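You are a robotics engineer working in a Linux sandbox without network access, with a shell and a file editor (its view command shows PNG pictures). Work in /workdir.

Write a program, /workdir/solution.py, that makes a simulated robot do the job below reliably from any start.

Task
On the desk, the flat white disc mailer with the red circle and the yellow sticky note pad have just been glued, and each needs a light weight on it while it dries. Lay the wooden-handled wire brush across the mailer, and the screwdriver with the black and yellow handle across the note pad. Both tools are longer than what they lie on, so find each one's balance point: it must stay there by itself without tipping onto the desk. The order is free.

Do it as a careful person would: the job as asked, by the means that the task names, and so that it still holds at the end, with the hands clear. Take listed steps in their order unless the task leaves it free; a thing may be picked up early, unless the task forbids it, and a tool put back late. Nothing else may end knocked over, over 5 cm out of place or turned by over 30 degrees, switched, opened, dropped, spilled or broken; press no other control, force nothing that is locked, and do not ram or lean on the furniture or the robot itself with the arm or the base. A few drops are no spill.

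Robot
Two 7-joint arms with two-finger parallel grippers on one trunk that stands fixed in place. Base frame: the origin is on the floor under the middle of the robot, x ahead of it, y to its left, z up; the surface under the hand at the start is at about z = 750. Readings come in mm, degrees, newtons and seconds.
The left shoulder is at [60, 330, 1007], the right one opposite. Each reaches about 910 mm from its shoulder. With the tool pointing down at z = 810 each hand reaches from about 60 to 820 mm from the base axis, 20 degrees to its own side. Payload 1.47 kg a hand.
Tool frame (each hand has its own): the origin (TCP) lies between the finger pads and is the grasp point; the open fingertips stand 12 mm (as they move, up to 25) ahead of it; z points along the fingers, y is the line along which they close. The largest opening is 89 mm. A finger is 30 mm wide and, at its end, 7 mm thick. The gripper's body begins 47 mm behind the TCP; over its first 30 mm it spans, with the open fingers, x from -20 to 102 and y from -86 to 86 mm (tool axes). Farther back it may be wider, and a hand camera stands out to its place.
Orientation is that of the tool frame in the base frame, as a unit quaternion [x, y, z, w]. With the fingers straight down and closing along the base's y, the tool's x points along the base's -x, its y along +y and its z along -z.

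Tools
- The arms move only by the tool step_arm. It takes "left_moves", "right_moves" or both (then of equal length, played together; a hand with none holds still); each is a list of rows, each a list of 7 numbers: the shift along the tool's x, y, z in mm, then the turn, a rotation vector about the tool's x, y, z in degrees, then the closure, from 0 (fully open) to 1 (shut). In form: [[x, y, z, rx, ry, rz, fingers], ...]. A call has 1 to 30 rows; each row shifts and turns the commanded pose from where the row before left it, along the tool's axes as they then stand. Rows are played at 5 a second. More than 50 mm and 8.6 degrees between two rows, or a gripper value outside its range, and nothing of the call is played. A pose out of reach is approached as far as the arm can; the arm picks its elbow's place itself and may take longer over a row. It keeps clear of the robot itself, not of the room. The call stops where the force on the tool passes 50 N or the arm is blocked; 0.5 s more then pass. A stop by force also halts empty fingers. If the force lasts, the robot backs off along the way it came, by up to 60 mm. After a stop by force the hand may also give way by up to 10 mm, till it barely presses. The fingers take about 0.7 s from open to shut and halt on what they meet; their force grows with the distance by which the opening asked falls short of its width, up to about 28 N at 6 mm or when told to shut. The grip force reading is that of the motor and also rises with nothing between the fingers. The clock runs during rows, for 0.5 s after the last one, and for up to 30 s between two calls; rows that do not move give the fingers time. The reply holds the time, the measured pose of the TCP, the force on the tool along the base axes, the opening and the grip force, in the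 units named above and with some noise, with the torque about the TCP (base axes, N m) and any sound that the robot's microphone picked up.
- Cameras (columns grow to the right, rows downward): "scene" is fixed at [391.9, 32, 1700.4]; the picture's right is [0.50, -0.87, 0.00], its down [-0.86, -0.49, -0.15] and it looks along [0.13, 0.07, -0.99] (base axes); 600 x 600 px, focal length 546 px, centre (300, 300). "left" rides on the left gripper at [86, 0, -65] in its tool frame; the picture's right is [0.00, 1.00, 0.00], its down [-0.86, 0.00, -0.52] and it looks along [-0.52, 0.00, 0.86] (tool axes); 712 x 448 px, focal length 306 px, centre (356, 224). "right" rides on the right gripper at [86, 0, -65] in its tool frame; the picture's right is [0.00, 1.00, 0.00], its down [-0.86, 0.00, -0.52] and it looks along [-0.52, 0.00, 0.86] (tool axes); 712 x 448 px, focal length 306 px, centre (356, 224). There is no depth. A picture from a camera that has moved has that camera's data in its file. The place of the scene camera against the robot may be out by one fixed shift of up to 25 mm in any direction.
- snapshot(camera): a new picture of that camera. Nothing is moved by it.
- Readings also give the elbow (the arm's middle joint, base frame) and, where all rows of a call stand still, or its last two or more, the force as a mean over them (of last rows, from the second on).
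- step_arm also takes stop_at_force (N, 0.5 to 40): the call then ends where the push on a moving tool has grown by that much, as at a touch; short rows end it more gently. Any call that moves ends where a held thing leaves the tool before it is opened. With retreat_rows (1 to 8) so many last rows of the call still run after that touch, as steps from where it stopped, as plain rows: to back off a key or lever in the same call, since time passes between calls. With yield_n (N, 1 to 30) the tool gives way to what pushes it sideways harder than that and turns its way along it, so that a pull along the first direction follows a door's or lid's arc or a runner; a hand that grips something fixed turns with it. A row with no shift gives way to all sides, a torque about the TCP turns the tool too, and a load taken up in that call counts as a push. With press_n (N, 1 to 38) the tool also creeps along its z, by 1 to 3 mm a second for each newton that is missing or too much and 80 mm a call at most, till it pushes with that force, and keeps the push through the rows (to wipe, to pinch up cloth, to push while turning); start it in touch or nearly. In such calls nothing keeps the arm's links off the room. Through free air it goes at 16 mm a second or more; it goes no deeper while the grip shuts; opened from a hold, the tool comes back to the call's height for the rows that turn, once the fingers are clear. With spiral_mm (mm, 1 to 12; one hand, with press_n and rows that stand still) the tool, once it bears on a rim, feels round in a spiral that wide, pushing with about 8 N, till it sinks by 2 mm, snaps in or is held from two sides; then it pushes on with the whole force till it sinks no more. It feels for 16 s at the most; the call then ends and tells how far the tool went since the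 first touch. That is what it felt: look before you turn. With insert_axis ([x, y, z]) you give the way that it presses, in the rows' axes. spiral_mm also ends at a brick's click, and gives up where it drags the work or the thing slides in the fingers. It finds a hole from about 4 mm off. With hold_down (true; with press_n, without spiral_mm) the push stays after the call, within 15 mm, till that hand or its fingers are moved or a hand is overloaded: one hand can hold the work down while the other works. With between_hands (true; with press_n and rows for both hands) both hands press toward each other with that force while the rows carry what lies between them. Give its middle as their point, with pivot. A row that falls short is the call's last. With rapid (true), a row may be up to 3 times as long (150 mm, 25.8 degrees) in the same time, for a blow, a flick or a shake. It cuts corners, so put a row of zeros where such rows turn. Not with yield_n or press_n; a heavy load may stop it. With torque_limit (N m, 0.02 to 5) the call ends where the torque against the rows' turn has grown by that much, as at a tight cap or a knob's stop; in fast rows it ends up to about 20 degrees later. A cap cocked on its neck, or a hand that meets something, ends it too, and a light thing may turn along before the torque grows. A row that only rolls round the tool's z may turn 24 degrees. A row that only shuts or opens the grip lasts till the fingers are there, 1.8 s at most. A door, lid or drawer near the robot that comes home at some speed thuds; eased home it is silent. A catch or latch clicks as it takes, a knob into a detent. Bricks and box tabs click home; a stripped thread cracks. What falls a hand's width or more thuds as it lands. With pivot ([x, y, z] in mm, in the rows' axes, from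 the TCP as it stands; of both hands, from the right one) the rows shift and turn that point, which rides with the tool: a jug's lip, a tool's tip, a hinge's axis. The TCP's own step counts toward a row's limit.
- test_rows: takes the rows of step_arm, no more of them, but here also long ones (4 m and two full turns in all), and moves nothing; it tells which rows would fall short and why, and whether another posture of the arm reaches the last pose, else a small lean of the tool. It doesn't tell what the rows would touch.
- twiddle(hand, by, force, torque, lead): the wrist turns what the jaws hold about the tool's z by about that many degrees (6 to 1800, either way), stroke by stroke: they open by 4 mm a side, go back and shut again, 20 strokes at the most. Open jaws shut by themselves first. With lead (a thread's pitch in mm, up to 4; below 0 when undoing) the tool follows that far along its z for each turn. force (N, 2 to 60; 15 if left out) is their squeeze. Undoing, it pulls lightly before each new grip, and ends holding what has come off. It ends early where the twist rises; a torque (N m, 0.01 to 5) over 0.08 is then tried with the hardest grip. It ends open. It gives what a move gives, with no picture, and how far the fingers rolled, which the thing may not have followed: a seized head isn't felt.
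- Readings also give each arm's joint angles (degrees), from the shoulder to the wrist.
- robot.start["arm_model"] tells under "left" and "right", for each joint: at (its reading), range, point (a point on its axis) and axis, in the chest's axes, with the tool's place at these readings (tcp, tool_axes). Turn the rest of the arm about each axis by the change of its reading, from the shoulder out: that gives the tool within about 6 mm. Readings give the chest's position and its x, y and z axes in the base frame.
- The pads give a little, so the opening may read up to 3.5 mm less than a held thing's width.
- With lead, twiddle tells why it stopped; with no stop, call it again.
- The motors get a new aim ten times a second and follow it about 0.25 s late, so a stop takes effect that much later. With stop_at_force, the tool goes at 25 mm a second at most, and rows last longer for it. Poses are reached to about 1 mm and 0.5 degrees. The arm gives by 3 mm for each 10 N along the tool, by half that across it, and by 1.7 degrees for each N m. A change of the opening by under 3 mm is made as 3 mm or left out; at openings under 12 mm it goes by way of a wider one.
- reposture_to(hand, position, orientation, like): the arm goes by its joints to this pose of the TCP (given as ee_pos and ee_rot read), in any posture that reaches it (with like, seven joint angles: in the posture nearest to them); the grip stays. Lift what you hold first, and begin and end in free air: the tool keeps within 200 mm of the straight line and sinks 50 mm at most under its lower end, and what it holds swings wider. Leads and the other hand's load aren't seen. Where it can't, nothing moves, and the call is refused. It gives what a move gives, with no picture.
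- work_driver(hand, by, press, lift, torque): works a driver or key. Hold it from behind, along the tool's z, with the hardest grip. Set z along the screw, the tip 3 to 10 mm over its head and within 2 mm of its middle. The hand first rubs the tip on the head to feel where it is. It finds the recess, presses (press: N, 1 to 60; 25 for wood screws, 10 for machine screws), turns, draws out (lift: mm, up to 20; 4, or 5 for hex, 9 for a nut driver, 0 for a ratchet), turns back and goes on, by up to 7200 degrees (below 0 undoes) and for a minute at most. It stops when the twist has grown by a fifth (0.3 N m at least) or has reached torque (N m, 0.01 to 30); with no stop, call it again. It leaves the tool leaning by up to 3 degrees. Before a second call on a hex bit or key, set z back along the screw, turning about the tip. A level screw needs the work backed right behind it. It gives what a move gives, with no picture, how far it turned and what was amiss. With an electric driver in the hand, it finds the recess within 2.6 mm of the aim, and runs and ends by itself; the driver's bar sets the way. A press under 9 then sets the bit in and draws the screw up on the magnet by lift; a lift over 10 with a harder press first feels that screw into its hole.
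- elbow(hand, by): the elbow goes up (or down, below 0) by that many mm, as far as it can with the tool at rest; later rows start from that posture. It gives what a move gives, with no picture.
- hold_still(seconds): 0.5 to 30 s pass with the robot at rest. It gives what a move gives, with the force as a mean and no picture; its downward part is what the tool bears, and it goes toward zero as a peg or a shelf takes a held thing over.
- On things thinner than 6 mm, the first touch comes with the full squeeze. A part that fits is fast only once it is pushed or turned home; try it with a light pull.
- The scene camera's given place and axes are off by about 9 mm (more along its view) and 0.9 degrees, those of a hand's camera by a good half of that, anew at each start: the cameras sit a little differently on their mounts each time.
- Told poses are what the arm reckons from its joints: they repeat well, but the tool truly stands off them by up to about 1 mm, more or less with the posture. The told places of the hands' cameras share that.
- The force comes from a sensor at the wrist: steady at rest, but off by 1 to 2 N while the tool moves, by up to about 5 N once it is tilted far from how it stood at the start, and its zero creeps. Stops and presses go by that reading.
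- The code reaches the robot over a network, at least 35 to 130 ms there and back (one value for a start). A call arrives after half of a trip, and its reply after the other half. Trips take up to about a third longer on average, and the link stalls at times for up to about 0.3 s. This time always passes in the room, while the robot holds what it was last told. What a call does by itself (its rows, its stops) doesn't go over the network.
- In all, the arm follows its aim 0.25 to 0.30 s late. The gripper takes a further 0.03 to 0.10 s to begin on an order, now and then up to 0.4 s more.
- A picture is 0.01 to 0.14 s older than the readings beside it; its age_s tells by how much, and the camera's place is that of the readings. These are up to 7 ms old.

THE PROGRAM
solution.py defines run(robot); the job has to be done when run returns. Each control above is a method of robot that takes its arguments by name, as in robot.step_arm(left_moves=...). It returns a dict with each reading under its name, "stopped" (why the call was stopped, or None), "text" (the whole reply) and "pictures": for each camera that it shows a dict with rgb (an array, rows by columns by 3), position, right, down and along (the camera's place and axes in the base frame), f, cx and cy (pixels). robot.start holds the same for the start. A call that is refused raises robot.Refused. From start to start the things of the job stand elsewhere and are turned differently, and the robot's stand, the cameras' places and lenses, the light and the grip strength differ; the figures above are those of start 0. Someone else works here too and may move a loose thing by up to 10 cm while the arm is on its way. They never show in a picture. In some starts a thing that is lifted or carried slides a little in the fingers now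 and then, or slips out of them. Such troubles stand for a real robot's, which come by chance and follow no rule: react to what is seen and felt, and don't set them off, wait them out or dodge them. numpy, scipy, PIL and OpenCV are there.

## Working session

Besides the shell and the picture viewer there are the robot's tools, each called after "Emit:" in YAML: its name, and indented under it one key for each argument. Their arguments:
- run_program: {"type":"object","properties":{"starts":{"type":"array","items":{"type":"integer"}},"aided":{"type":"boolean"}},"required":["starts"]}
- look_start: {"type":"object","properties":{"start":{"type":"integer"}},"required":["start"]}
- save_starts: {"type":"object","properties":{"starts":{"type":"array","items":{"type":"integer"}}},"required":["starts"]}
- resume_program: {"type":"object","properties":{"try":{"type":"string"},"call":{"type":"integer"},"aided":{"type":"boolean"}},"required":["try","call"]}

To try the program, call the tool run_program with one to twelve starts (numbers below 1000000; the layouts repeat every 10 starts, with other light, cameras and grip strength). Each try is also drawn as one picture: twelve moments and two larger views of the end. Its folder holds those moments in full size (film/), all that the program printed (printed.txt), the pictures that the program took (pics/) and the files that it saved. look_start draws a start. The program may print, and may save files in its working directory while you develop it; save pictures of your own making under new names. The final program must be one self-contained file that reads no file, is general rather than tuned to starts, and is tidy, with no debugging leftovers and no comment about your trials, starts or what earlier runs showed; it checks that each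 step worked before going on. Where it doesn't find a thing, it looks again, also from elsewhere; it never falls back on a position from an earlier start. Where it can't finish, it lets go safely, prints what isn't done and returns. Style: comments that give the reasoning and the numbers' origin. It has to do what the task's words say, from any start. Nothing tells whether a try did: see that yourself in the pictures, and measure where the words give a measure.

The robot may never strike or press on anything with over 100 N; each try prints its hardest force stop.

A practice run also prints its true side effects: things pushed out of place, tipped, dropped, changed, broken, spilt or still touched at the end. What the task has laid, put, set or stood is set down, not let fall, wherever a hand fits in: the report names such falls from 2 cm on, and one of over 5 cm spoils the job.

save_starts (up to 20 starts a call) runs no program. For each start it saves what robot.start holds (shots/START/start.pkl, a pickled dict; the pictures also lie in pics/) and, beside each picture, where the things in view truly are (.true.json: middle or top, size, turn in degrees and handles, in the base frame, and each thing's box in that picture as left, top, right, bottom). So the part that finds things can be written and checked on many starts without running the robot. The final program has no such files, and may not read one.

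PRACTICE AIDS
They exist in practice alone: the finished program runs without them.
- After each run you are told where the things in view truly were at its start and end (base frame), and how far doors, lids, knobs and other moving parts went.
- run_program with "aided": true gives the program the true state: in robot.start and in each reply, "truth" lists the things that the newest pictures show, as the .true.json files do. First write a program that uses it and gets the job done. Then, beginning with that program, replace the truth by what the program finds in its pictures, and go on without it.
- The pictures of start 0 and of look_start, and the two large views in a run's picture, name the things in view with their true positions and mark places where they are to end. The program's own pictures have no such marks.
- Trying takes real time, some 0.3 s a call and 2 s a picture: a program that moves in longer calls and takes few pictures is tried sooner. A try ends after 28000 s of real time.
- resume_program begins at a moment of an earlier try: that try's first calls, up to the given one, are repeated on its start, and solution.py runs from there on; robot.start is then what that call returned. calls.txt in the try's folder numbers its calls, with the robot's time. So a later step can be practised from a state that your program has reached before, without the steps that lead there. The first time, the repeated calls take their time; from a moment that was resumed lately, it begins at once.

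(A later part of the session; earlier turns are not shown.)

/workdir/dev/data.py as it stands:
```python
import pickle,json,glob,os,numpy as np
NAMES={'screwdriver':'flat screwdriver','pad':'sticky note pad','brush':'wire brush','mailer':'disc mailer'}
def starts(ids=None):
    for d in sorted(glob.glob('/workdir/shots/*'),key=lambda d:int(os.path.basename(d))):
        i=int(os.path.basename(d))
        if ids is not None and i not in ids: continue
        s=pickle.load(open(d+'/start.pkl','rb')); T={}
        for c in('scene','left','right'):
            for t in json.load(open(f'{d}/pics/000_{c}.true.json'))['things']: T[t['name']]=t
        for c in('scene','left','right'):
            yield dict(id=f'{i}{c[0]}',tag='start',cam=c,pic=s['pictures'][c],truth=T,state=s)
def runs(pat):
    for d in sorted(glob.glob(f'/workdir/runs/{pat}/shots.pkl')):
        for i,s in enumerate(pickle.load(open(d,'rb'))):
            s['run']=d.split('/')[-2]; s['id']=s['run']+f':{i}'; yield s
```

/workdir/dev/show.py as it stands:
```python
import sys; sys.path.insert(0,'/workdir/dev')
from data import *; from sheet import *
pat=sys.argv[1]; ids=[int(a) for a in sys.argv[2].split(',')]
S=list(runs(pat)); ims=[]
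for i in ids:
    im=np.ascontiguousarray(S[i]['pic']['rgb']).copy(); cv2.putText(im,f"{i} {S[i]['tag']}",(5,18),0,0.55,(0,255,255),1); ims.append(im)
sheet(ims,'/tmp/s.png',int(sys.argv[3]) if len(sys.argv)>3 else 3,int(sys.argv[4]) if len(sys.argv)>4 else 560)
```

View /tmp/s.png

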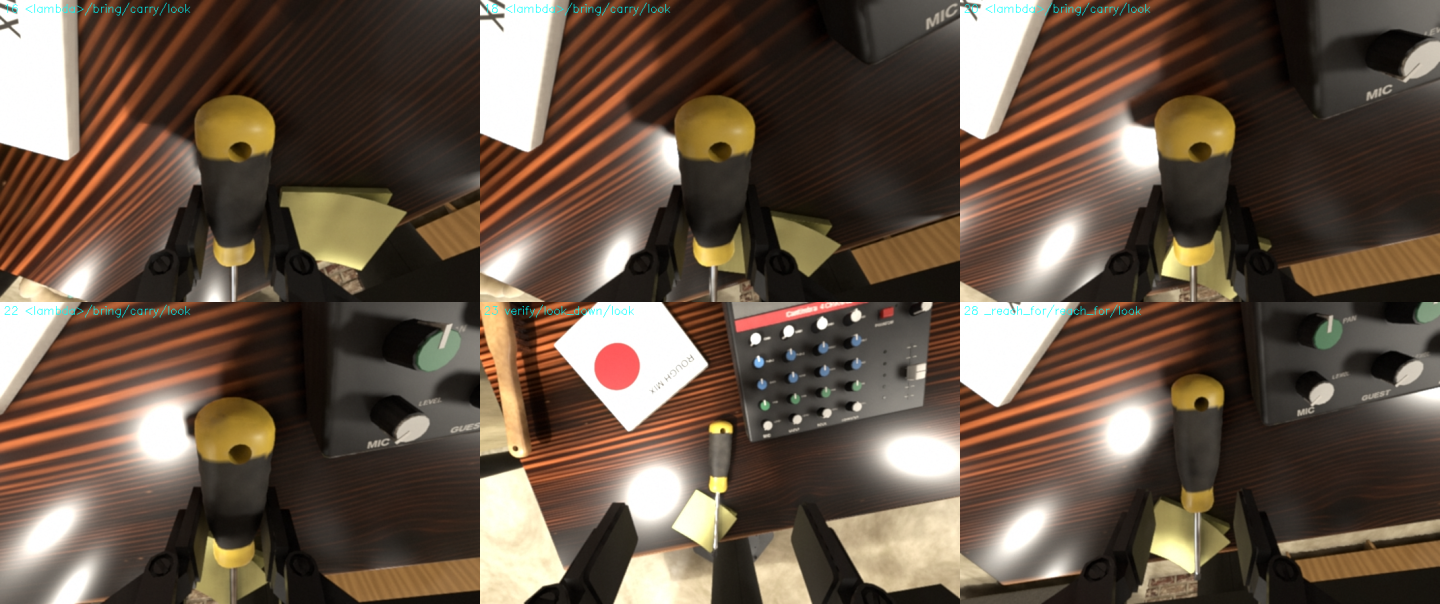

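Emit:
run_program:
  starts: [2,4,6,8]
  aided: true

```text
start 2: the program ran to its end; ended at 266 s after 158 calls; force stops 0; side effects: none; picture: runs/024_start2/film.png
truly, at the start (base frame, mm): flat screwdriver middle [483.0, 131.0, 765.0], turned -173.0 degrees; sticky note pad middle [469.0, -189.0, 753.0], turned -74.0 degrees; wire brush middle [803.0, 134.0, 770.0], turned -9.0 degrees; disc mailer middle [689.0, -41.0, 756.0], turned 108.0 degrees; audio mixer mic level knob middle [583.0, -180.0, 788.0], turned to 0.0 degrees (shut 0.0, open 270.0); audio mixer guest level knob middle [583.0, -218.0, 788.0], turned to 0.0 degrees (shut 0.0, open 270.0); audio mixer mic pan knob middle [608.0, -180.0, 791.0], turned to 135.0 degrees (shut 0.0, open 270.0); audio mixer deck level knob middle [583.0, -256.0, 788.0], turned to 0.0 degrees (shut 0.0, open 270.0); audio mixer guest pan knob middle [608.0, -218.0, 791.0], turned to 135.0 degrees (shut 0.0, open 270.0); audio mixer mic bass knob middle [633.0, -180.0, 794.0], turned to 135.0 degrees (shut 0.0, open 270.0); audio mixer deck pan knob middle [608.0, -256.0, 791.0], turned to 135.0 degrees (shut 0.0, open 270.0); audio mixer computer level knob middle [583.0, -294.0, 788.0], turned to 135.0 degrees (shut 0.0, open 270.0); audio mixer guest bass knob middle [633.0, -218.0, 794.0], turned to 135.0 degrees (shut 0.0, open 270.0); audio mixer deck bass knob middle [633.0, -256.0, 794.0], turned to 135.0 degrees (shut 0.0, open 270.0); audio mixer mic treble knob middle [659.0, -180.0, 797.0], turned to 135.0 degrees (shut 0.0, open 270.0); audio mixer computer pan knob middle [608.0, -294.0, 791.0], turned to 135.0 degrees (shut 0.0, open 270.0)
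truly, at the end (base frame, mm): flat screwdriver middle [473.0, -169.0, 763.0], turned 121.0 degrees; sticky note pad middle [469.0, -189.0, 753.0], turned -74.0 degrees; wire brush middle [656.0, -29.0, 782.0], turned -20.0 degrees; disc mailer middle [689.0, -41.0, 756.0], turned 108.0 degrees; audio mixer main fader middle [609.0, -372.0, 792.0], slid to 30.0 (shut 0.0, open 60.0); audio mixer computer level knob middle [583.0, -294.0, 788.0], turned to 135.0 degrees (shut 0.0, open 270.0)
truly, parts that move: audio mixer mic level knob turns from 0 (shut) to 270 (open) degrees: 0 at the start, 0 to 0 on the way, 0 at the end; audio mixer guest level knob turns from 0 (shut) to 270 (open) degrees: 0 at the start, 0 to 0 on the way, 0 at the end; audio mixer mic pan knob turns from 0 (shut) to 270 (open) degrees: 135 at the start, 135 to 135 on the way, 135 at the end; audio mixer deck level knob turns from 0 (shut) to 270 (open) degrees: 0 at the start, 0 to 0 on the way, 0 at the end; audio mixer guest pan knob turns from 0 (shut) to 270 (open) degrees: 135 at the start, 135 to 135 on the way, 135 at the end; audio mixer mic bass knob turns from 0 (shut) to 270 (open) degrees: 135 at the start, 135 to 135 on the way, 135 at the end; audio mixer deck pan knob turns from 0 (shut) to 270 (open) degrees: 135 at the start, 135 to 135 on the way, 135 at the end; audio mixer computer level knob turns from 0 (shut) to 270 (open) degrees: 135 at the start, 135 to 135 on the way, 135 at the end
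Setback: the right hand did not arrive (stopped in row 6 (right hand): the held thing left the tool; the commanded pose is now the measured one).
Setback: the wire brush slid in the fingers.
Done: the screwdriver across the note pad.
Done: the wire brush across the disc mailer.

start 4: the program ran to its end; ended at 219 s after 136 calls; force stops 0; side effects: none; picture: runs/024_start4/film.png
truly, at the start (base frame, mm): flat screwdriver middle [442.0, 39.0, 765.0], turned -110.0 degrees; sticky note pad middle [488.0, -270.0, 753.0], turned 95.0 degrees; wire brush middle [775.0, 186.0, 770.0], turned 7.0 degrees; disc mailer middle [586.0, 41.0, 756.0], turned 177.0 degrees; audio mixer computer level knob middle [583.0, -244.0, 788.0], turned to 135.0 degrees (shut 0.0, open 270.0); audio mixer deck level knob middle [583.0, -206.0, 788.0], turned to 0.0 degrees (shut 0.0, open 270.0); audio mixer computer pan knob middle [608.0, -244.0, 791.0], turned to 135.0 degrees (shut 0.0, open 270.0); audio mixer guest level knob middle [583.0, -168.0, 788.0], turned to 0.0 degrees (shut 0.0, open 270.0); audio mixer deck pan knob middle [608.0, -206.0, 791.0], turned to 135.0 degrees (shut 0.0, open 270.0); audio mixer guest pan knob middle [608.0, -168.0, 791.0], turned to 135.0 degrees (shut 0.0, open 270.0); audio mixer computer bass knob middle [633.0, -244.0, 794.0], turned to 135.0 degrees (shut 0.0, open 270.0); audio mixer main fader middle [609.0, -322.0, 792.0], slid to 30.0 (shut 0.0, open 60.0); audio mixer deck bass knob middle [633.0, -206.0, 794.0], turned to 135.0 degrees (shut 0.0, open 270.0); audio mixer mic level knob middle [583.0, -130.0, 788.0], turned to 0.0 degrees (shut 0.0, open 270.0); audio mixer guest bass knob middle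 [633.0, -168.0, 794.0], turned to 135.0 degrees (shut 0.0, open 270.0); audio mixer mic pan knob middle [608.0, -130.0, 791.0], turned to 135.0 degrees (shut 0.0, open 270.0)
truly, at the end (base frame, mm): flat screwdriver middle [483.0, -280.0, 771.0], turned -69.0 degrees; sticky note pad middle [488.0, -271.0, 753.0], turned 95.0 degrees; wire brush middle [550.0, 33.0, 782.0], turned 10.0 degrees; disc mailer middle [586.0, 41.0, 756.0], turned 177.0 degrees
truly, parts that move: audio mixer computer level knob turns from 0 (shut) to 270 (open) degrees: 135 at the start, 135 to 135 on the way, 135 at the end; audio mixer deck level knob turns from 0 (shut) to 270 (open) degrees: 0 at the start, 0 to 0 on the way, 0 at the end; audio mixer computer pan knob turns from 0 (shut) to 270 (open) degrees: 135 at the start, 135 to 135 on the way, 135 at the end; audio mixer guest level knob turns from 0 (shut) to 270 (open) degrees: 0 at the start, 0 to 0 on the way, 0 at the end; audio mixer deck pan knob turns from 0 (shut) to 270 (open) degrees: 135 at the start, 135 to 135 on the way, 135 at the end; audio mixer guest pan knob turns from 0 (shut) to 270 (open) degrees: 135 at the start, 135 to 135 on the way, 135 at the end; audio mixer computer bass knob turns from 0 (shut) to 270 (open) degrees: 135 at the start, 135 to 135 on the way, 135 at the end; audio mixer main fader slides from 0 (shut) to 60 (open) mm: 30 at the start, 30 to 30 on the way, 30 at the end
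Setback: the wire brush slid in the fingers.
Done: the screwdriver across the note pad.
Done: the wire brush across the disc mailer.

start 6: the program ran to its end; ended at 812 s after 398 calls; force stops 0; side effects: none; picture: runs/024_start6/film.png
truly, at the start (base frame, mm): flat screwdriver middle [396.0, -21.0, 765.0], turned 79.0 degrees; sticky note pad middle [446.0, -320.0, 753.0], turned -62.0 degrees; wire brush middle [719.0, 117.0, 770.0], turned -179.0 degrees; disc mailer middle [599.0, -67.0, 756.0], turned 36.0 degrees; audio mixer computer level knob middle [533.0, -344.0, 788.0], turned to 135.0 degrees (shut 0.0, open 270.0); audio mixer deck level knob middle [533.0, -306.0, 788.0], turned to 0.0 degrees (shut 0.0, open 270.0); audio mixer computer pan knob middle [558.0, -344.0, 791.0], turned to 135.0 degrees (shut 0.0, open 270.0); audio mixer deck pan knob middle [558.0, -306.0, 791.0], turned to 135.0 degrees (shut 0.0, open 270.0); audio mixer guest level knob middle [533.0, -268.0, 788.0], turned to 0.0 degrees (shut 0.0, open 270.0); audio mixer guest pan knob middle [558.0, -268.0, 791.0], turned to 135.0 degrees (shut 0.0, open 270.0); audio mixer computer bass knob middle [583.0, -344.0, 794.0], turned to 135.0 degrees (shut 0.0, open 270.0); audio mixer deck bass knob middle [583.0, -306.0, 794.0], turned to 135.0 degrees (shut 0.0, open 270.0); audio mixer mic level knob middle [533.0, -230.0, 788.0], turned to 0.0 degrees (shut 0.0, open 270.0); audio mixer main fader middle [559.0, -422.0, 792.0], slid to 30.0 (shut 0.0, open 60.0); audio mixer guest bass knob middle [583.0, -268.0, 794.0], turned to 135.0 degrees (shut 0.0, open 270.0); audio mixer mic pan knob middle [558.0, -230.0, 791.0], turned to 135.0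 degrees (shut 0.0, open 270.0)
truly, at the end (base frame, mm): flat screwdriver middle [494.0, -401.0, 760.0], turned -86.0 degrees; sticky note pad middle [445.0, -320.0, 753.0], turned -63.0 degrees; wire brush middle [639.0, -66.0, 782.0], turned 180.0 degrees; disc mailer middle [599.0, -67.0, 756.0], turned 36.0 degrees; audio mixer computer level knob middle [533.0, -343.0, 788.0], turned to 129.8 degrees (shut 0.0, open 270.0); audio mixer main fader middle [559.0, -421.0, 792.0], slid to 30.0 (shut 0.0, open 60.0); audio mixer deck level knob middle [533.0, -305.0, 788.0], turned to 0.0 degrees (shut 0.0, open 270.0); audio mixer computer pan knob middle [558.0, -343.0, 791.0], turned to 135.0 degrees (shut 0.0, open 270.0); audio mixer deck pan knob middle [558.0, -305.0, 791.0], turned to 135.0 degrees (shut 0.0, open 270.0); audio mixer guest level knob middle [533.0, -267.0, 788.0], turned to 0.0 degrees (shut 0.0, open 270.0); audio mixer computer bass knob middle [583.0, -343.0, 794.0], turned to 135.0 degrees (shut 0.0, open 270.0); audio mixer guest pan knob middle [558.0, -267.0, 791.0], turned to 135.0 degrees (shut 0.0, open 270.0); audio mixer deck bass knob middle [584.0, -305.0, 794.0], turned to 135.0 degrees (shut 0.0, open 270.0); audio mixer mic level knob middle [533.0, -229.0, 788.0], turned to 0.0 degrees (shut 0.0, open 270.0); audio mixer computer treble knob middle [609.0, -344.0, 797.0], turned to 135.0 degrees (shut 0.0, open 270.0); audio mixer phones knob middle [629.0, -422.0, 799.0], turned to 0.0 degrees (shut 0.0, open 270.0)
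truly, parts that move: audio mixer computer level knob turns from 0 (shut) to 270 (open) degrees: 135 at the start, 129.8 to 135.8 on the way, 129.8 at the end; audio mixer deck level knob turns from 0 (shut) to 270 (open) degrees: 0 at the start, 0 to 0 on the way, 0 at the end; audio mixer computer pan knob turns from 0 (shut) to 270 (open) degrees: 135 at the start, 135 to 135 on the way, 135 at the end; audio mixer deck pan knob turns from 0 (shut) to 270 (open) degrees: 135 at the start, 135 to 135 on the way, 135 at the end; audio mixer guest level knob turns from 0 (shut) to 270 (open) degrees: 0 at the start, 0 to 0 on the way, 0 at the end; audio mixer guest pan knob turns from 0 (shut) to 270 (open) degrees: 135 at the start, 135 to 135 on the way, 135 at the end; audio mixer computer bass knob turns from 0 (shut) to 270 (open) degrees: 135 at the start, 135 to 135 on the way, 135 at the end; audio mixer deck bass knob turns from 0 (shut) to 270 (open) degrees: 135 at the start, 135 to 135 on the way, 135 at the end
Setback: the screwdriver is not seen to lie well.
Setback: the fingers met something on the way down to the screwdriver.
Setback: the fingers met something on the way down to the screwdriver.
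Setback: the fingers met something on the way down to the screwdriver.
Setback: the fingers met something on the way down to the screwdriver.
Setback: the fingers met something on the way down to the screwdriver.
Setback: the fingers met something on the way down to the screwdriver.
Setback: the fingers met something on the way down to the screwdriver.
Setback: the fingers met something on the way down to the screwdriver.
Setback: the fingers met something on the way down to the screwdriver.
Setback: the fingers met something on the way down to the screwdriver.
Setback: the fingers met something on the way down to the screwdriver.
Setback: the fingers met something on the way down to the screwdriver.
Setback: the fingers met something on the way down to the screwdriver.
Setback: the fingers met something on the way down to the screwdriver.
Setback: the fingers met something on the way down to the screwdriver.
Setback: the fingers met something on the way down to the screwdriver.
Not done: the screwdriver across the note pad.
Done: the wire brush across the disc mailer.

start 8: the program ran to its end; ended at 173 s after 113 calls; force stops 0; side effects: none; picture: runs/024_start8/film.png
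truly, at the start (base frame, mm): flat screwdriver middle [405.0, -58.0, 765.0], turned -82.0 degrees; sticky note pad middle [387.0, -350.0, 753.0], turned 23.0 degrees; wire brush middle [616.0, 156.0, 770.0], turned 0.0 degrees; disc mailer middle [588.0, -15.0, 756.0], turned -158.0 degrees; audio mixer deck level knob middle [533.0, -256.0, 788.0], turned to 0.0 degrees (shut 0.0, open 270.0); audio mixer guest level knob middle [533.0, -218.0, 788.0], turned to 0.0 degrees (shut 0.0, open 270.0); audio mixer computer level knob middle [533.0, -294.0, 788.0], turned to 135.0 degrees (shut 0.0, open 270.0); audio mixer mic level knob middle [533.0, -180.0, 788.0], turned to 0.0 degrees (shut 0.0, open 270.0); audio mixer deck pan knob middle [558.0, -256.0, 791.0], turned to 135.0 degrees (shut 0.0, open 270.0); audio mixer guest pan knob middle [558.0, -218.0, 791.0], turned to 135.0 degrees (shut 0.0, open 270.0); audio mixer computer pan knob middle [558.0, -294.0, 791.0], turned to 135.0 degrees (shut 0.0, open 270.0); remote control power key middle [664.0, 373.0, 976.0], slid to -0.0 (shut 0.0, open 3.0); audio mixer mic pan knob middle [558.0, -180.0, 791.0], turned to 135.0 degrees (shut 0.0, open 270.0); audio mixer deck bass knob middle [583.0, -256.0, 794.0], turned to 135.0 degrees (shut 0.0, open 270.0); audio mixer guest bass knob middle [583.0, -218.0, 794.0], turned to 135.0 degrees (shut 0.0, open 270.0); audio mixer computer bass knob middle [583.0, -294.0, 794.0], turned to 135.0 degrees (shut 0.0, open 270.0)
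truly, at the end (base frame, mm): flat screwdriver middle [374.0, -371.0, 771.0], turned -153.0 degrees; sticky note pad middle [392.0, -376.0, 753.0], turned 12.0 degrees; wire brush middle [554.0, -16.0, 782.0], turned 0.0 degrees; disc mailer middle [588.0, -15.0, 756.0], turned -158.0 degrees; audio mixer main fader middle [559.0, -372.0, 792.0], slid to 30.0 (shut 0.0, open 60.0); audio mixer computer level knob middle [533.0, -294.0, 788.0], turned to 135.0 degrees (shut 0.0, open 270.0); audio mixer computer pan knob middle [558.0, -294.0, 791.0], turned to 135.0 degrees (shut 0.0, open 270.0); audio mixer deck level knob middle [533.0, -256.0, 788.0], turned to 0.0 degrees (shut 0.0, open 270.0); audio mixer computer bass knob middle [583.0, -294.0, 794.0], turned to 135.0 degrees (shut 0.0, open 270.0); audio mixer deck pan knob middle [558.0, -256.0, 791.0], turned to 135.0 degrees (shut 0.0, open 270.0)
truly, parts that move: audio mixer deck level knob turns from 0 (shut) to 270 (open) degrees: 0 at the start, 0 to 0 on the way, 0 at the end; audio mixer guest level knob turns from 0 (shut) to 270 (open) degrees: 0 at the start, 0 to 0 on the way, 0 at the end; audio mixer computer level knob turns from 0 (shut) to 270 (open) degrees: 135 at the start, 135 to 135 on the way, 135 at the end; audio mixer mic level knob turns from 0 (shut) to 270 (open) degrees: 0 at the start, 0 to 0 on the way, 0 at the end; audio mixer deck pan knob turns from 0 (shut) to 270 (open) degrees: 135 at the start, 135 to 135 on the way, 135 at the end; audio mixer guest pan knob turns from 0 (shut) to 270 (open) degrees: 135 at the start, 135 to 135 on the way, 135 at the end; audio mixer computer pan knob turns from 0 (shut) to 270 (open) degrees: 135 at the start, 135 to 135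 on the way, 135 at the end; remote control power key slides from 0 (shut) to 3 (open) mm: -0 at the start, -0 to -0 on the way, -0 at the end
Done: the screwdriver across the note pad.
Done: the wire brush across the disc mailer.
```

```bash
cd /workdir; grep -n 'FAKE\|TRUTH flat\|TRUTH sticky\|choose\|take_hold\|set_down\|# find note' runs/024_start6/log.txt | cut -c1-200 | sed -n '1,12p;28,62p'; grep 'TRUTH flat' runs/024_start2/log.txt | tail -3
```

```text
21:# find note pad [ 441.4 -320.2  750. ] 27.9 s=0.64 ERR [-2.  -4.1] 89.9 tilt 0 (0.5s)
22:# choose ('right', -42, 33, 180, 0, 29) -> [ 424. -321.  756.] -127 slant 25 (0.1s)
26:# find note pad [ 445.8 -319.9  750. ] 27.9 s=0.67 ERR [-0.2 -0.1] 89.9 tilt 0 (0.8s)
29:# find note pad [ 443.4 -321.   750. ] 26.9 s=0.37 ERR [-0.3 -2.7] 88.9 tilt 0 (0.6s)
36:# FAKE note pad [ -7. -81.   0.] 6
37:# choose ('right', -42, 33, 0, 0, 29) -> [ 457. -411.  756.] -71 slant 15 (0.3s)
42:# choose ('right', -42, 33, 0, 0, 29) -> [ 457. -411.  756.] -71 slant 15 (0.3s)
44:    58.8 r take_hold/lower [387.2, -63.0, 778.6] F [-0.1, 0.1, 0.0] w 48.7 [26, 12, 13, 139, -5, 30, -35] 
45:# TRUTH flat screwdriver [396.0, -21.0, 765.0] 79.0 -> [396.0, -21.0, 765.0] 78.0 tilt 1  inhand [43.   0.  13.6]
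46:    60.2 r take_hold/grip [387.2, -63.0, 778.7] F [0.0, 0.0, 0.0] w 33.1 [26, 12, 13, 139, -5, 30, -35] 
48:# TRUTH flat screwdriver [396.0, -21.0, 765.0] 78.0 -> [395.0, -20.0, 788.0] 78.0 tilt 1  inhand [42.7 -0.3 13.3]
55:# TRUTH flat screwdriver [396.0, -20.0, 787.0] 78.0 -> [423.0, -40.0, 787.0] 32.0 tilt 1  inhand [42.8 -0.  13.5]
119:# TRUTH flat screwdriver [454.0, -388.0, 786.0] -71.0 -> [458.0, -412.0, 786.0] -71.0 tilt 3  inhand [42.7 -0.9 14.9]
123:# find note pad None (0.7s)
124:# TRUTH flat screwdriver [458.0, -412.0, 786.0] -71.0 -> [458.0, -412.0, 781.0] -71.0 tilt 3  inhand [42.9 -0.2 15.7]
125:    100.1 r <lambda>/bring/set_down/lower [444.3, -371.4, 796.9] F [0.4, -0.1, 0.2] w 33.1 [12, 3, -19, 146, 2, 31, 64] stopped in row 6 (right hand): the force on the tool changed by as much as w
126:    101.1 r <lambda>/bring/set_down/holds [444.3, -371.4, 796.9] F [0.3, -0.1, 0.0] w 33.1 [12, 3, -19, 146, 2, 31, 64] 
127:    102.9 r <lambda>/bring/set_down/lower [444.5, -371.3, 796.8] F [-0.1, -0.5, 0.2] w 33.1 [12, 3, -18, 146, 2, 31, 64] stopped in row 6 (right hand): the force on the tool changed by as much as 
128:# TRUTH flat screwdriver [459.0, -412.0, 781.0] -71.0 -> [462.0, -410.0, 774.0] -70.0 tilt 9 
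129:    104.0 r <lambda>/bring/set_down/grip [443.7, -371.3, 796.7] F [0.2, -0.1, 0.1] w 41.5 [12, 3, -18, 146, 2, 31, 64] 
130:# TRUTH flat screwdriver [462.0, -410.0, 774.0] -70.0 -> [494.0, -401.0, 760.0] -86.0 tilt 170 
131:    106.5 r <lambda>/bring/set_down [443.9, -371.7, 846.1] F [0.3, 0.1, 0.3] w 41.5 [12, -5, -18, 144, -2, 40, 67] 
136:# find note pad [ 445.3 -321.9  750. ] -63.7 s=0.64 ERR [ 1.9 -0.6] -0.7 tilt 0 (0.6s)
144:# find note pad [ 439.1 -320.4  750. ] 27.2 s=0.67 ERR [-2.3 -5.5] 90.2 tilt 0 (0.6s)
145:# choose ('right', -42, 33, 0, 0, 29) -> [ 455. -332.  756.] -78 slant 15 (0.6s)
149:# find note pad [ 444.6 -319.4  750. ] -63.1 s=0.51 ERR [-0.7 -0. ] -0.1 tilt 0 (0.7s)
152:# find note pad [ 443.  -321.5  750. ] -63.4 s=0.59 ERR [ 0.4 -2.5] -0.4 tilt 0 (0.6s)
159:# choose ('right', -42, 33, 0, 0, 29) -> [ 459. -333.  756.] -78 slant 15 (0.3s)
163:# choose ('right', -42, 33, 0, 0, 29) -> [ 459. -333.  756.] -78 slant 15 (0.3s)
165:    146.4 r take_hold/lower [492.5, -360.2, 806.9] F [-0.4, -0.5, 0.7] w 48.7 [-2, 9, -2, 136, 1, 35, 80] stopped in row 7 (right hand): the force on the tool changed by as much as was asked; the 
174:# find note pad [ 439.1 -320.4  750. ] 27.2 s=0.67 ERR [-2.3 -5.5] 90.2 tilt 0 (0.4s)
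175:# choose ('right', -42, 33, 0, 0, 29) -> [ 455. -332.  756.] -78 slant 15 (0.4s)
179:# find note pad [ 444.8 -319.6  750. ] -63.1 s=0.51 ERR [-0.4 -0. ] -0.1 tilt 0 (0.7s)
182:# find note pad [ 442.4 -321.2  750. ] -63.4 s=0.58 ERR [-0.  -2.8] -0.4 tilt 0 (0.6s)
189:# choose ('right', -42, 33, 0, 0, 29) -> [ 459. -332.  756.] -78 slant 15 (0.4s)
193:# choose ('right', -42, 33, 0, 0, 29) -> [ 459. -332.  756.] -78 slant 15 (0.6s)
195:    185.0 r take_hold/lower [493.7, -359.5, 807.3] F [0.1, 0.0, 0.0] w 48.7 [-1, 9, -3, 136, 1, 36, 81] stopped in row 6 (right hand): the force on the tool changed by as much as was asked; the co
204:# find note pad [ 439.1 -320.4  750. ] 27.2 s=0.67 ERR [-2.3 -5.5] 90.2 tilt 0 (0.4s)
205:# choose ('left', 35, 30, 180, 0, 29) -> [632. -61. 762.] -180 (0.0s)
214:# FAKE disc mailer [-55.  34.   0.] 0
215:# choose ('left', 35, 30, 180, 0, 29) -> [579. -32. 762.] -180 (0.0s)
219:# choose ('left', 35, 30, 180, 0, 29) -> [579. -32. 762.] -180 (0.1s)
221:    217.7 l take_hold/lower [682.7, 117.9, 778.9] F [0.2, -0.4, 0.2] w 45.6 [22, 49, -4, 76, 4, 55, 18] 
222:    219.1 l take_hold/grip [682.8, 117.8, 779.1] F [0.1, -0.3, 0.9] w 29.5 [22, 49, -4, 76, 4, 55, 18] 
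265:# choose ('left', 35, 30, 180, 0, 29) -> [636. -66. 762.] -180 (0.0s)
283:    248.6 l <lambda>/bring/set_down/lower [602.4, -66.1, 791.1] F [0.2, 0.0, 0.5] w 29.5 [37, 52, -2, 69, 1, 59, 36] stopped in row 13 (left hand): the force on the tool changed by as much as was 
284:    249.6 l <lambda>/bring/set_down/holds [602.4, -66.1, 791.1] F [0.2, -0.2, 0.3] w 29.5 [37, 52, -2, 69, 1, 59, 36] 
# TRUTH flat screwdriver [472.0, -121.0, 778.0] 121.0 -> [471.0, -144.0, 778.0] 121.0 tilt 173  inhand [-43.2  -0.8  22. ]
# TRUTH flat screwdriver [471.0, -144.0, 778.0] 121.0 -> [473.0, -168.0, 779.0] 121.0 tilt 173  inhand [-43.7  -0.9  21.5]
# TRUTH flat screwdriver [473.0, -168.0, 778.0] 121.0 -> [473.0, -169.0, 763.0] 121.0 tilt 173  inhand [-43.1  -1.   21.9]
```

View /workdir/runs/024_start6/film.png

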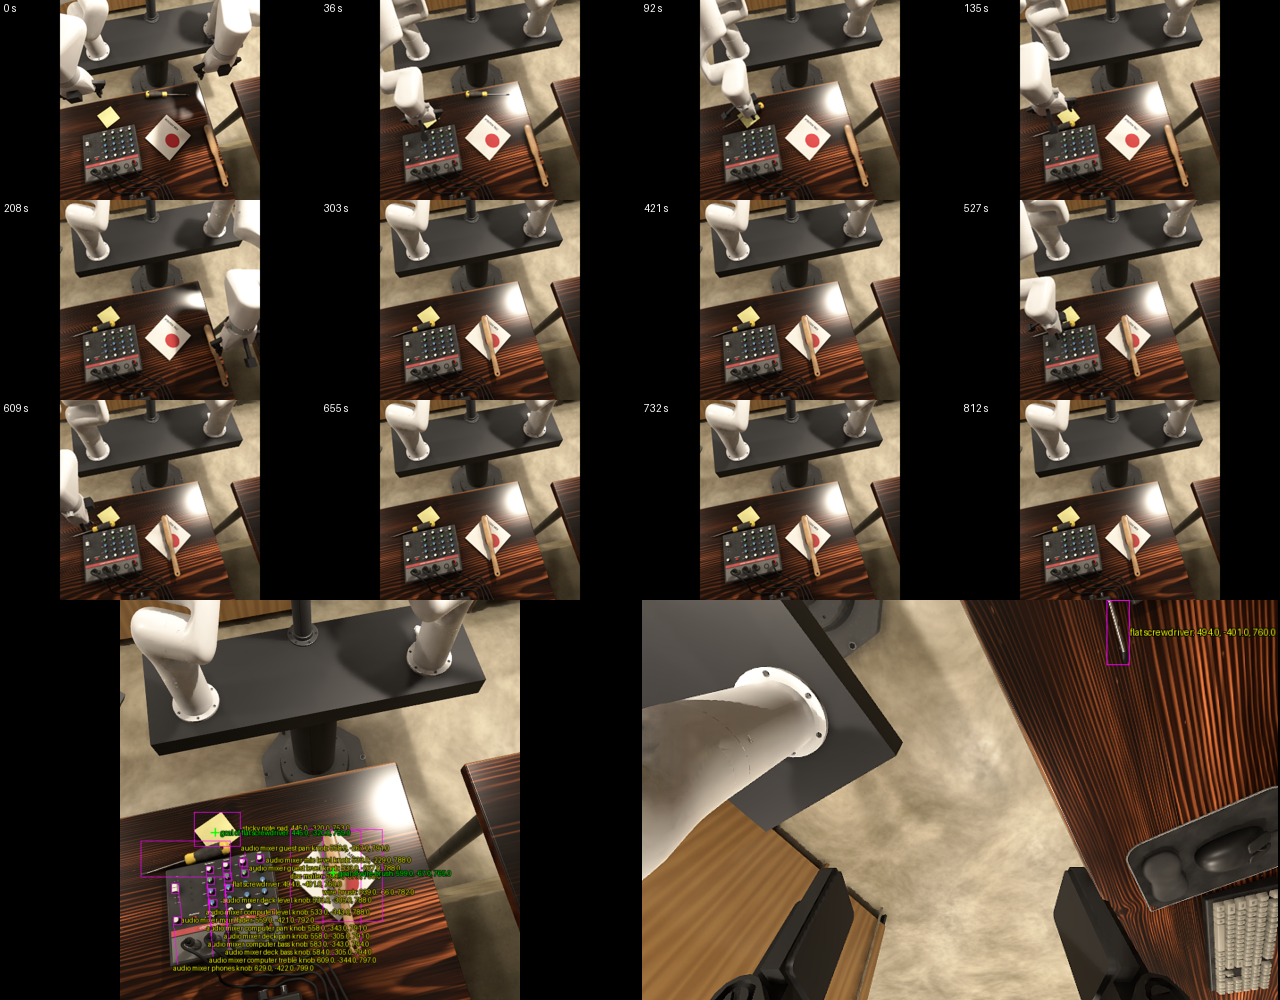

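```bash
cd /workdir; cat dev/t_follow.py; cat dev/views.py; cat dev/ed.py; python3 dev/weak.py '0[012]*' 2>/dev/null | grep -o '^[0-9_a-z]*\|MOVED[^;]*' | grep -B1 MOVED | grep -v '^--' | paste -sd' ' | cut -c1-2500
```

```text
"""Carry views: believed base = where it would be if this stop were the goal."""
import sys; sys.path.insert(0,'/workdir/dev')
import main; from views import *
from multiprocessing import Pool
cv2.setNumThreads(1); main.FOUND=0.0
def cases(run):
    S=list(runs(run)); out=[]; i=0
    while i<len(S):
        if 'carry' not in S[i]['tag']: i+=1; continue
        j=i
        while j+1<len(S) and 'carry' in S[j+1]['tag']: j+=1
        last=S[j]; tcp=np.array(last['state'][last['cam']+'_ee_pos'])
        a=min(('screwdriver','brush'),key=lambda k:np.linalg.norm(true(last,k).position-tcp)); b={'screwdriver':'pad','brush':'mailer'}[a]
        rel=true(last,b).local(true(last,a).balance_point())
        good=lies_well(true(last,a),true(last,b))
        for n in ([j,j-2,j-3,j-5] if good else [j] if run<'015' and run>='014' else []):
            if n<i: continue
            s=S[n]; t=true(s,a); B=true(s,b); d=(t.balance_point()-B.at(rel if good else (0,13*(b=='pad'),0)))*(1,1,0)
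            if np.linalg.norm(d)>105: continue
            bel=Thing(B.shape,B.position+d+(1.5,-1.5,0),B.yaw+(0.5 if n==j and good else 7))
            v=view_of(s); v.hide(t.parts()); mx=mixer_of(s); ml=true(s,'mailer')
            w=Worker.__new__(Worker); w.known={'mixer':mx,'disc mailer':ml}
            f=find(v,B.shape,bel,w.plausible)
            out.append(dict(id=s['id'],b=b,d=np.linalg.norm(d),old=refine(v,bel).score,new=f.score if f else 0,err=np.linalg.norm(f.position-B.position) if f else 999,yerr=abs(wrap(f.yaw-B.yaw)) if f else 999,tru=refine(v,B).score))
        i=j+1
    return out
R=[os.path.basename(d) for p in('010','011','014') for d in sorted(glob.glob(f'/workdir/runs/{p}*'))]
with Pool(2) as P: D=sum(P.map(cases,R),[])
pickle.dump(D,open('/tmp/follow.pkl','wb'))
for b in('pad','mailer'):
    print(b,'STILL',' '.join(f"{d['old']:.2f}/{d['new']:.2f}"+('!' if d['err']>10 else '') for d in D if d['b']==b and d['d']<5))
    print(b,'MOVED',' '.join(f"{d['d']:.0f}:{d['old']:.2f}/{d['new']:.2f}"+(f"!({d['err']:.0f},{d['tru']:.2f})" if d['err']>10 else '') for d in D if d['b']==b and d['d']>=20))
import sys,re; sys.path.insert(0,'/workdir/dev')
from main import *; from data import *; from sheet import *
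SH={'screwdriver':SCREWDRIVER,'pad':PAD,'brush':BRUSH,'mailer':MAILER}
def mounts(run):
    return {h:np.array(v.split(),float) for h,v in re.findall(r'measure_mount (\w+) \[(.*?)\]',open(f'/workdir/runs/{run}/log.txt').read())}
_CAL=pickle.load(open('/workdir/dev/cal.pkl','rb')) if os.path.exists('/workdir/dev/cal.pkl') else {}
class _Fake:
    def __init__(s,x): s.start=x['state']; s.x=x
    def snapshot(s,camera): return dict(pictures={camera:s.x['pic']})
def recal():
    for d in sorted(glob.glob('/workdir/runs/*/shots.pkl')):
        run=d.split('/')[-2]
        if run<'006' or (run,'left') in _CAL: continue
        for x in pickle.load(open(d,'rb'))[:2]:
            if 'prepare' in x['tag'] or 'mount' in x['tag']: a=Arm(_Fake(x),x['cam']); a.calibrate(); _CAL[run,x['cam']]=a.mount_error,a.cast
    pickle.dump(_CAL,open('/workdir/dev/cal.pkl','wb'))
def view_of(s):
    h=s['cam']
    if h=='scene': return View(s['pic'])
    R=Rotation.from_quat(s['state'][h+'_ee_rot']).as_matrix(); m,c=_CAL.get((s.get('run'),h),(np.zeros(3),0.))
    v=View(s['pic'],R@m,c); v.hide(finger_parts(np.array(s['state'][h+'_ee_pos']),R,s['state'][h+'_grip_width'])); return v
H={'screwdriver':15.4,'pad':3,'brush':20,'mailer':6}
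def true(s,k):
    u=s['truth'][NAMES[k]]; return Thing(SH[k],np.array(u['centre'],float)-H[k]*UP,u['yaw'])
def overlay(s,v,t,mm,out=420,at=None,txt=''):
    X=t.at(t.shape.middle if at is None else at)+10*UP; c=v.project(X); r=mm*v.scale(X); k=out/(2*r)
    M=np.array([[k,0,out/2-k*c[0]],[0,k,out/2-k*c[1]]]); im=cv2.warpAffine(s['pic']['rgb'],M,(out,out),flags=cv2.INTER_CUBIC)
    for p in v.project(outline(v,t.parts())[0]): cv2.circle(im,tuple(np.int32(np.round(M@[*p,1]))),1,(0,255,255),-1)
    cv2.putText(im,s['id'][4:]+' '+txt,(4,14),0,0.45,(0,255,0),1); return im
KNOB=[(583,-130),(533,-180),(583,-180),(483,-130),(583,-130),(483,-180),(533,-230),(583,-180),(533,-180),(533,-180)]
def mixer_of(s):
    n=int(s['run'].split('start')[1]) if 'run' in s else int(s['id'][:-1]); return Thing(MIXER,np.array([*KNOB[n%10],DESK])+(122,-97,0),0)
class Ed:
    def __init__(s,p='/workdir/dev/main.py'): s.p=p; s.s=open(p).read()
    def rep(s,a,b,n=1):
        assert s.s.count(a)==n,(a,s.s.count(a)); s.s=s.s.replace(a,b)
    def between(s,a,b,new):
        i=s.s.index(a); j=s.s.index(b,i); s.s=s.s[:i]+new+s.s[j:]
    def save(s): open(s.p,'w').write(s.s)
```

```bash
cd /workdir; grep -n 'snap' runs/024_start6/log.txt | sed -n '24,42p' | cut -c1-80 | paste -sd' '; python3 dev/show.py 024_start6 26,29,31,33,35,38 3 480; sed -n 1,3p runs/024_start6/calls.txt | cut -c1-200; awk 'NR>60 && NR<92' runs/024_start6/calls.txt | cut -c1-60 | paste -sd'|'
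```

```text
101:  snap 23 right <lambda>/bring/carry/look 105:  snap 24 right <lambda>/bring/carry/look 109:  snap 25 right <lambda>/bring/carry/look 113:  snap 26 right <lambda>/bring/carry/look 117:  snap 27 right <lambda>/bring/carry/look 121:  snap 28 right <lambda>/bring/carry/look 134:  snap 29 right verify/look_down/look 140:  snap 30 scene survey/scene 148:  snap 31 right inspect/look_down/look 151:  snap 32 right find_curl/look 156:  snap 33 right inspect/look_down/look 161:  snap 34 right _reach_for/reach_for/look 170:  snap 35 scene survey/scene 178:  snap 36 right inspect/look_down/look 181:  snap 37 right find_curl/look 186:  snap 38 right inspect/look_down/look 191:  snap 39 right _reach_for/reach_for/look 200:  snap 40 scene survey/scene 208:  snap 41 left inspect/look_down/look
1 1.6 s step_arm
2 3.7 s reposture_to
3 3.8 s snapshot
61 93.9 s step_arm|62 94.0 s snapshot|63 95.5 s step_arm|64 95.6 s snapshot|65 97.2 s step_arm|66 97.3 s snapshot|67 100.1 s step_arm|68 101.1 s step_arm|69 102.9 s step_arm|70 104.0 s step_arm|71 106.5 s step_arm|72 108.4 s step_arm|73 110.0 s step_arm|74 110.1 s snapshot|75 116.0 s step_arm|76 118.5 s reposture_to|77 118.6 s snapshot|78 126.1 s reposture_to|79 128.5 s step_arm|80 128.6 s snapshot|81 131.2 s step_arm|82 131.2 s snapshot|83 134.6 s step_arm|84 138.2 s step_arm|85 138.2 s snapshot|86 141.9 s step_arm|87 142.0 s snapshot|88 144.5 s step_arm|89 146.4 s step_arm|90 147.4 s step_arm|91 149.9 s step_arm
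```

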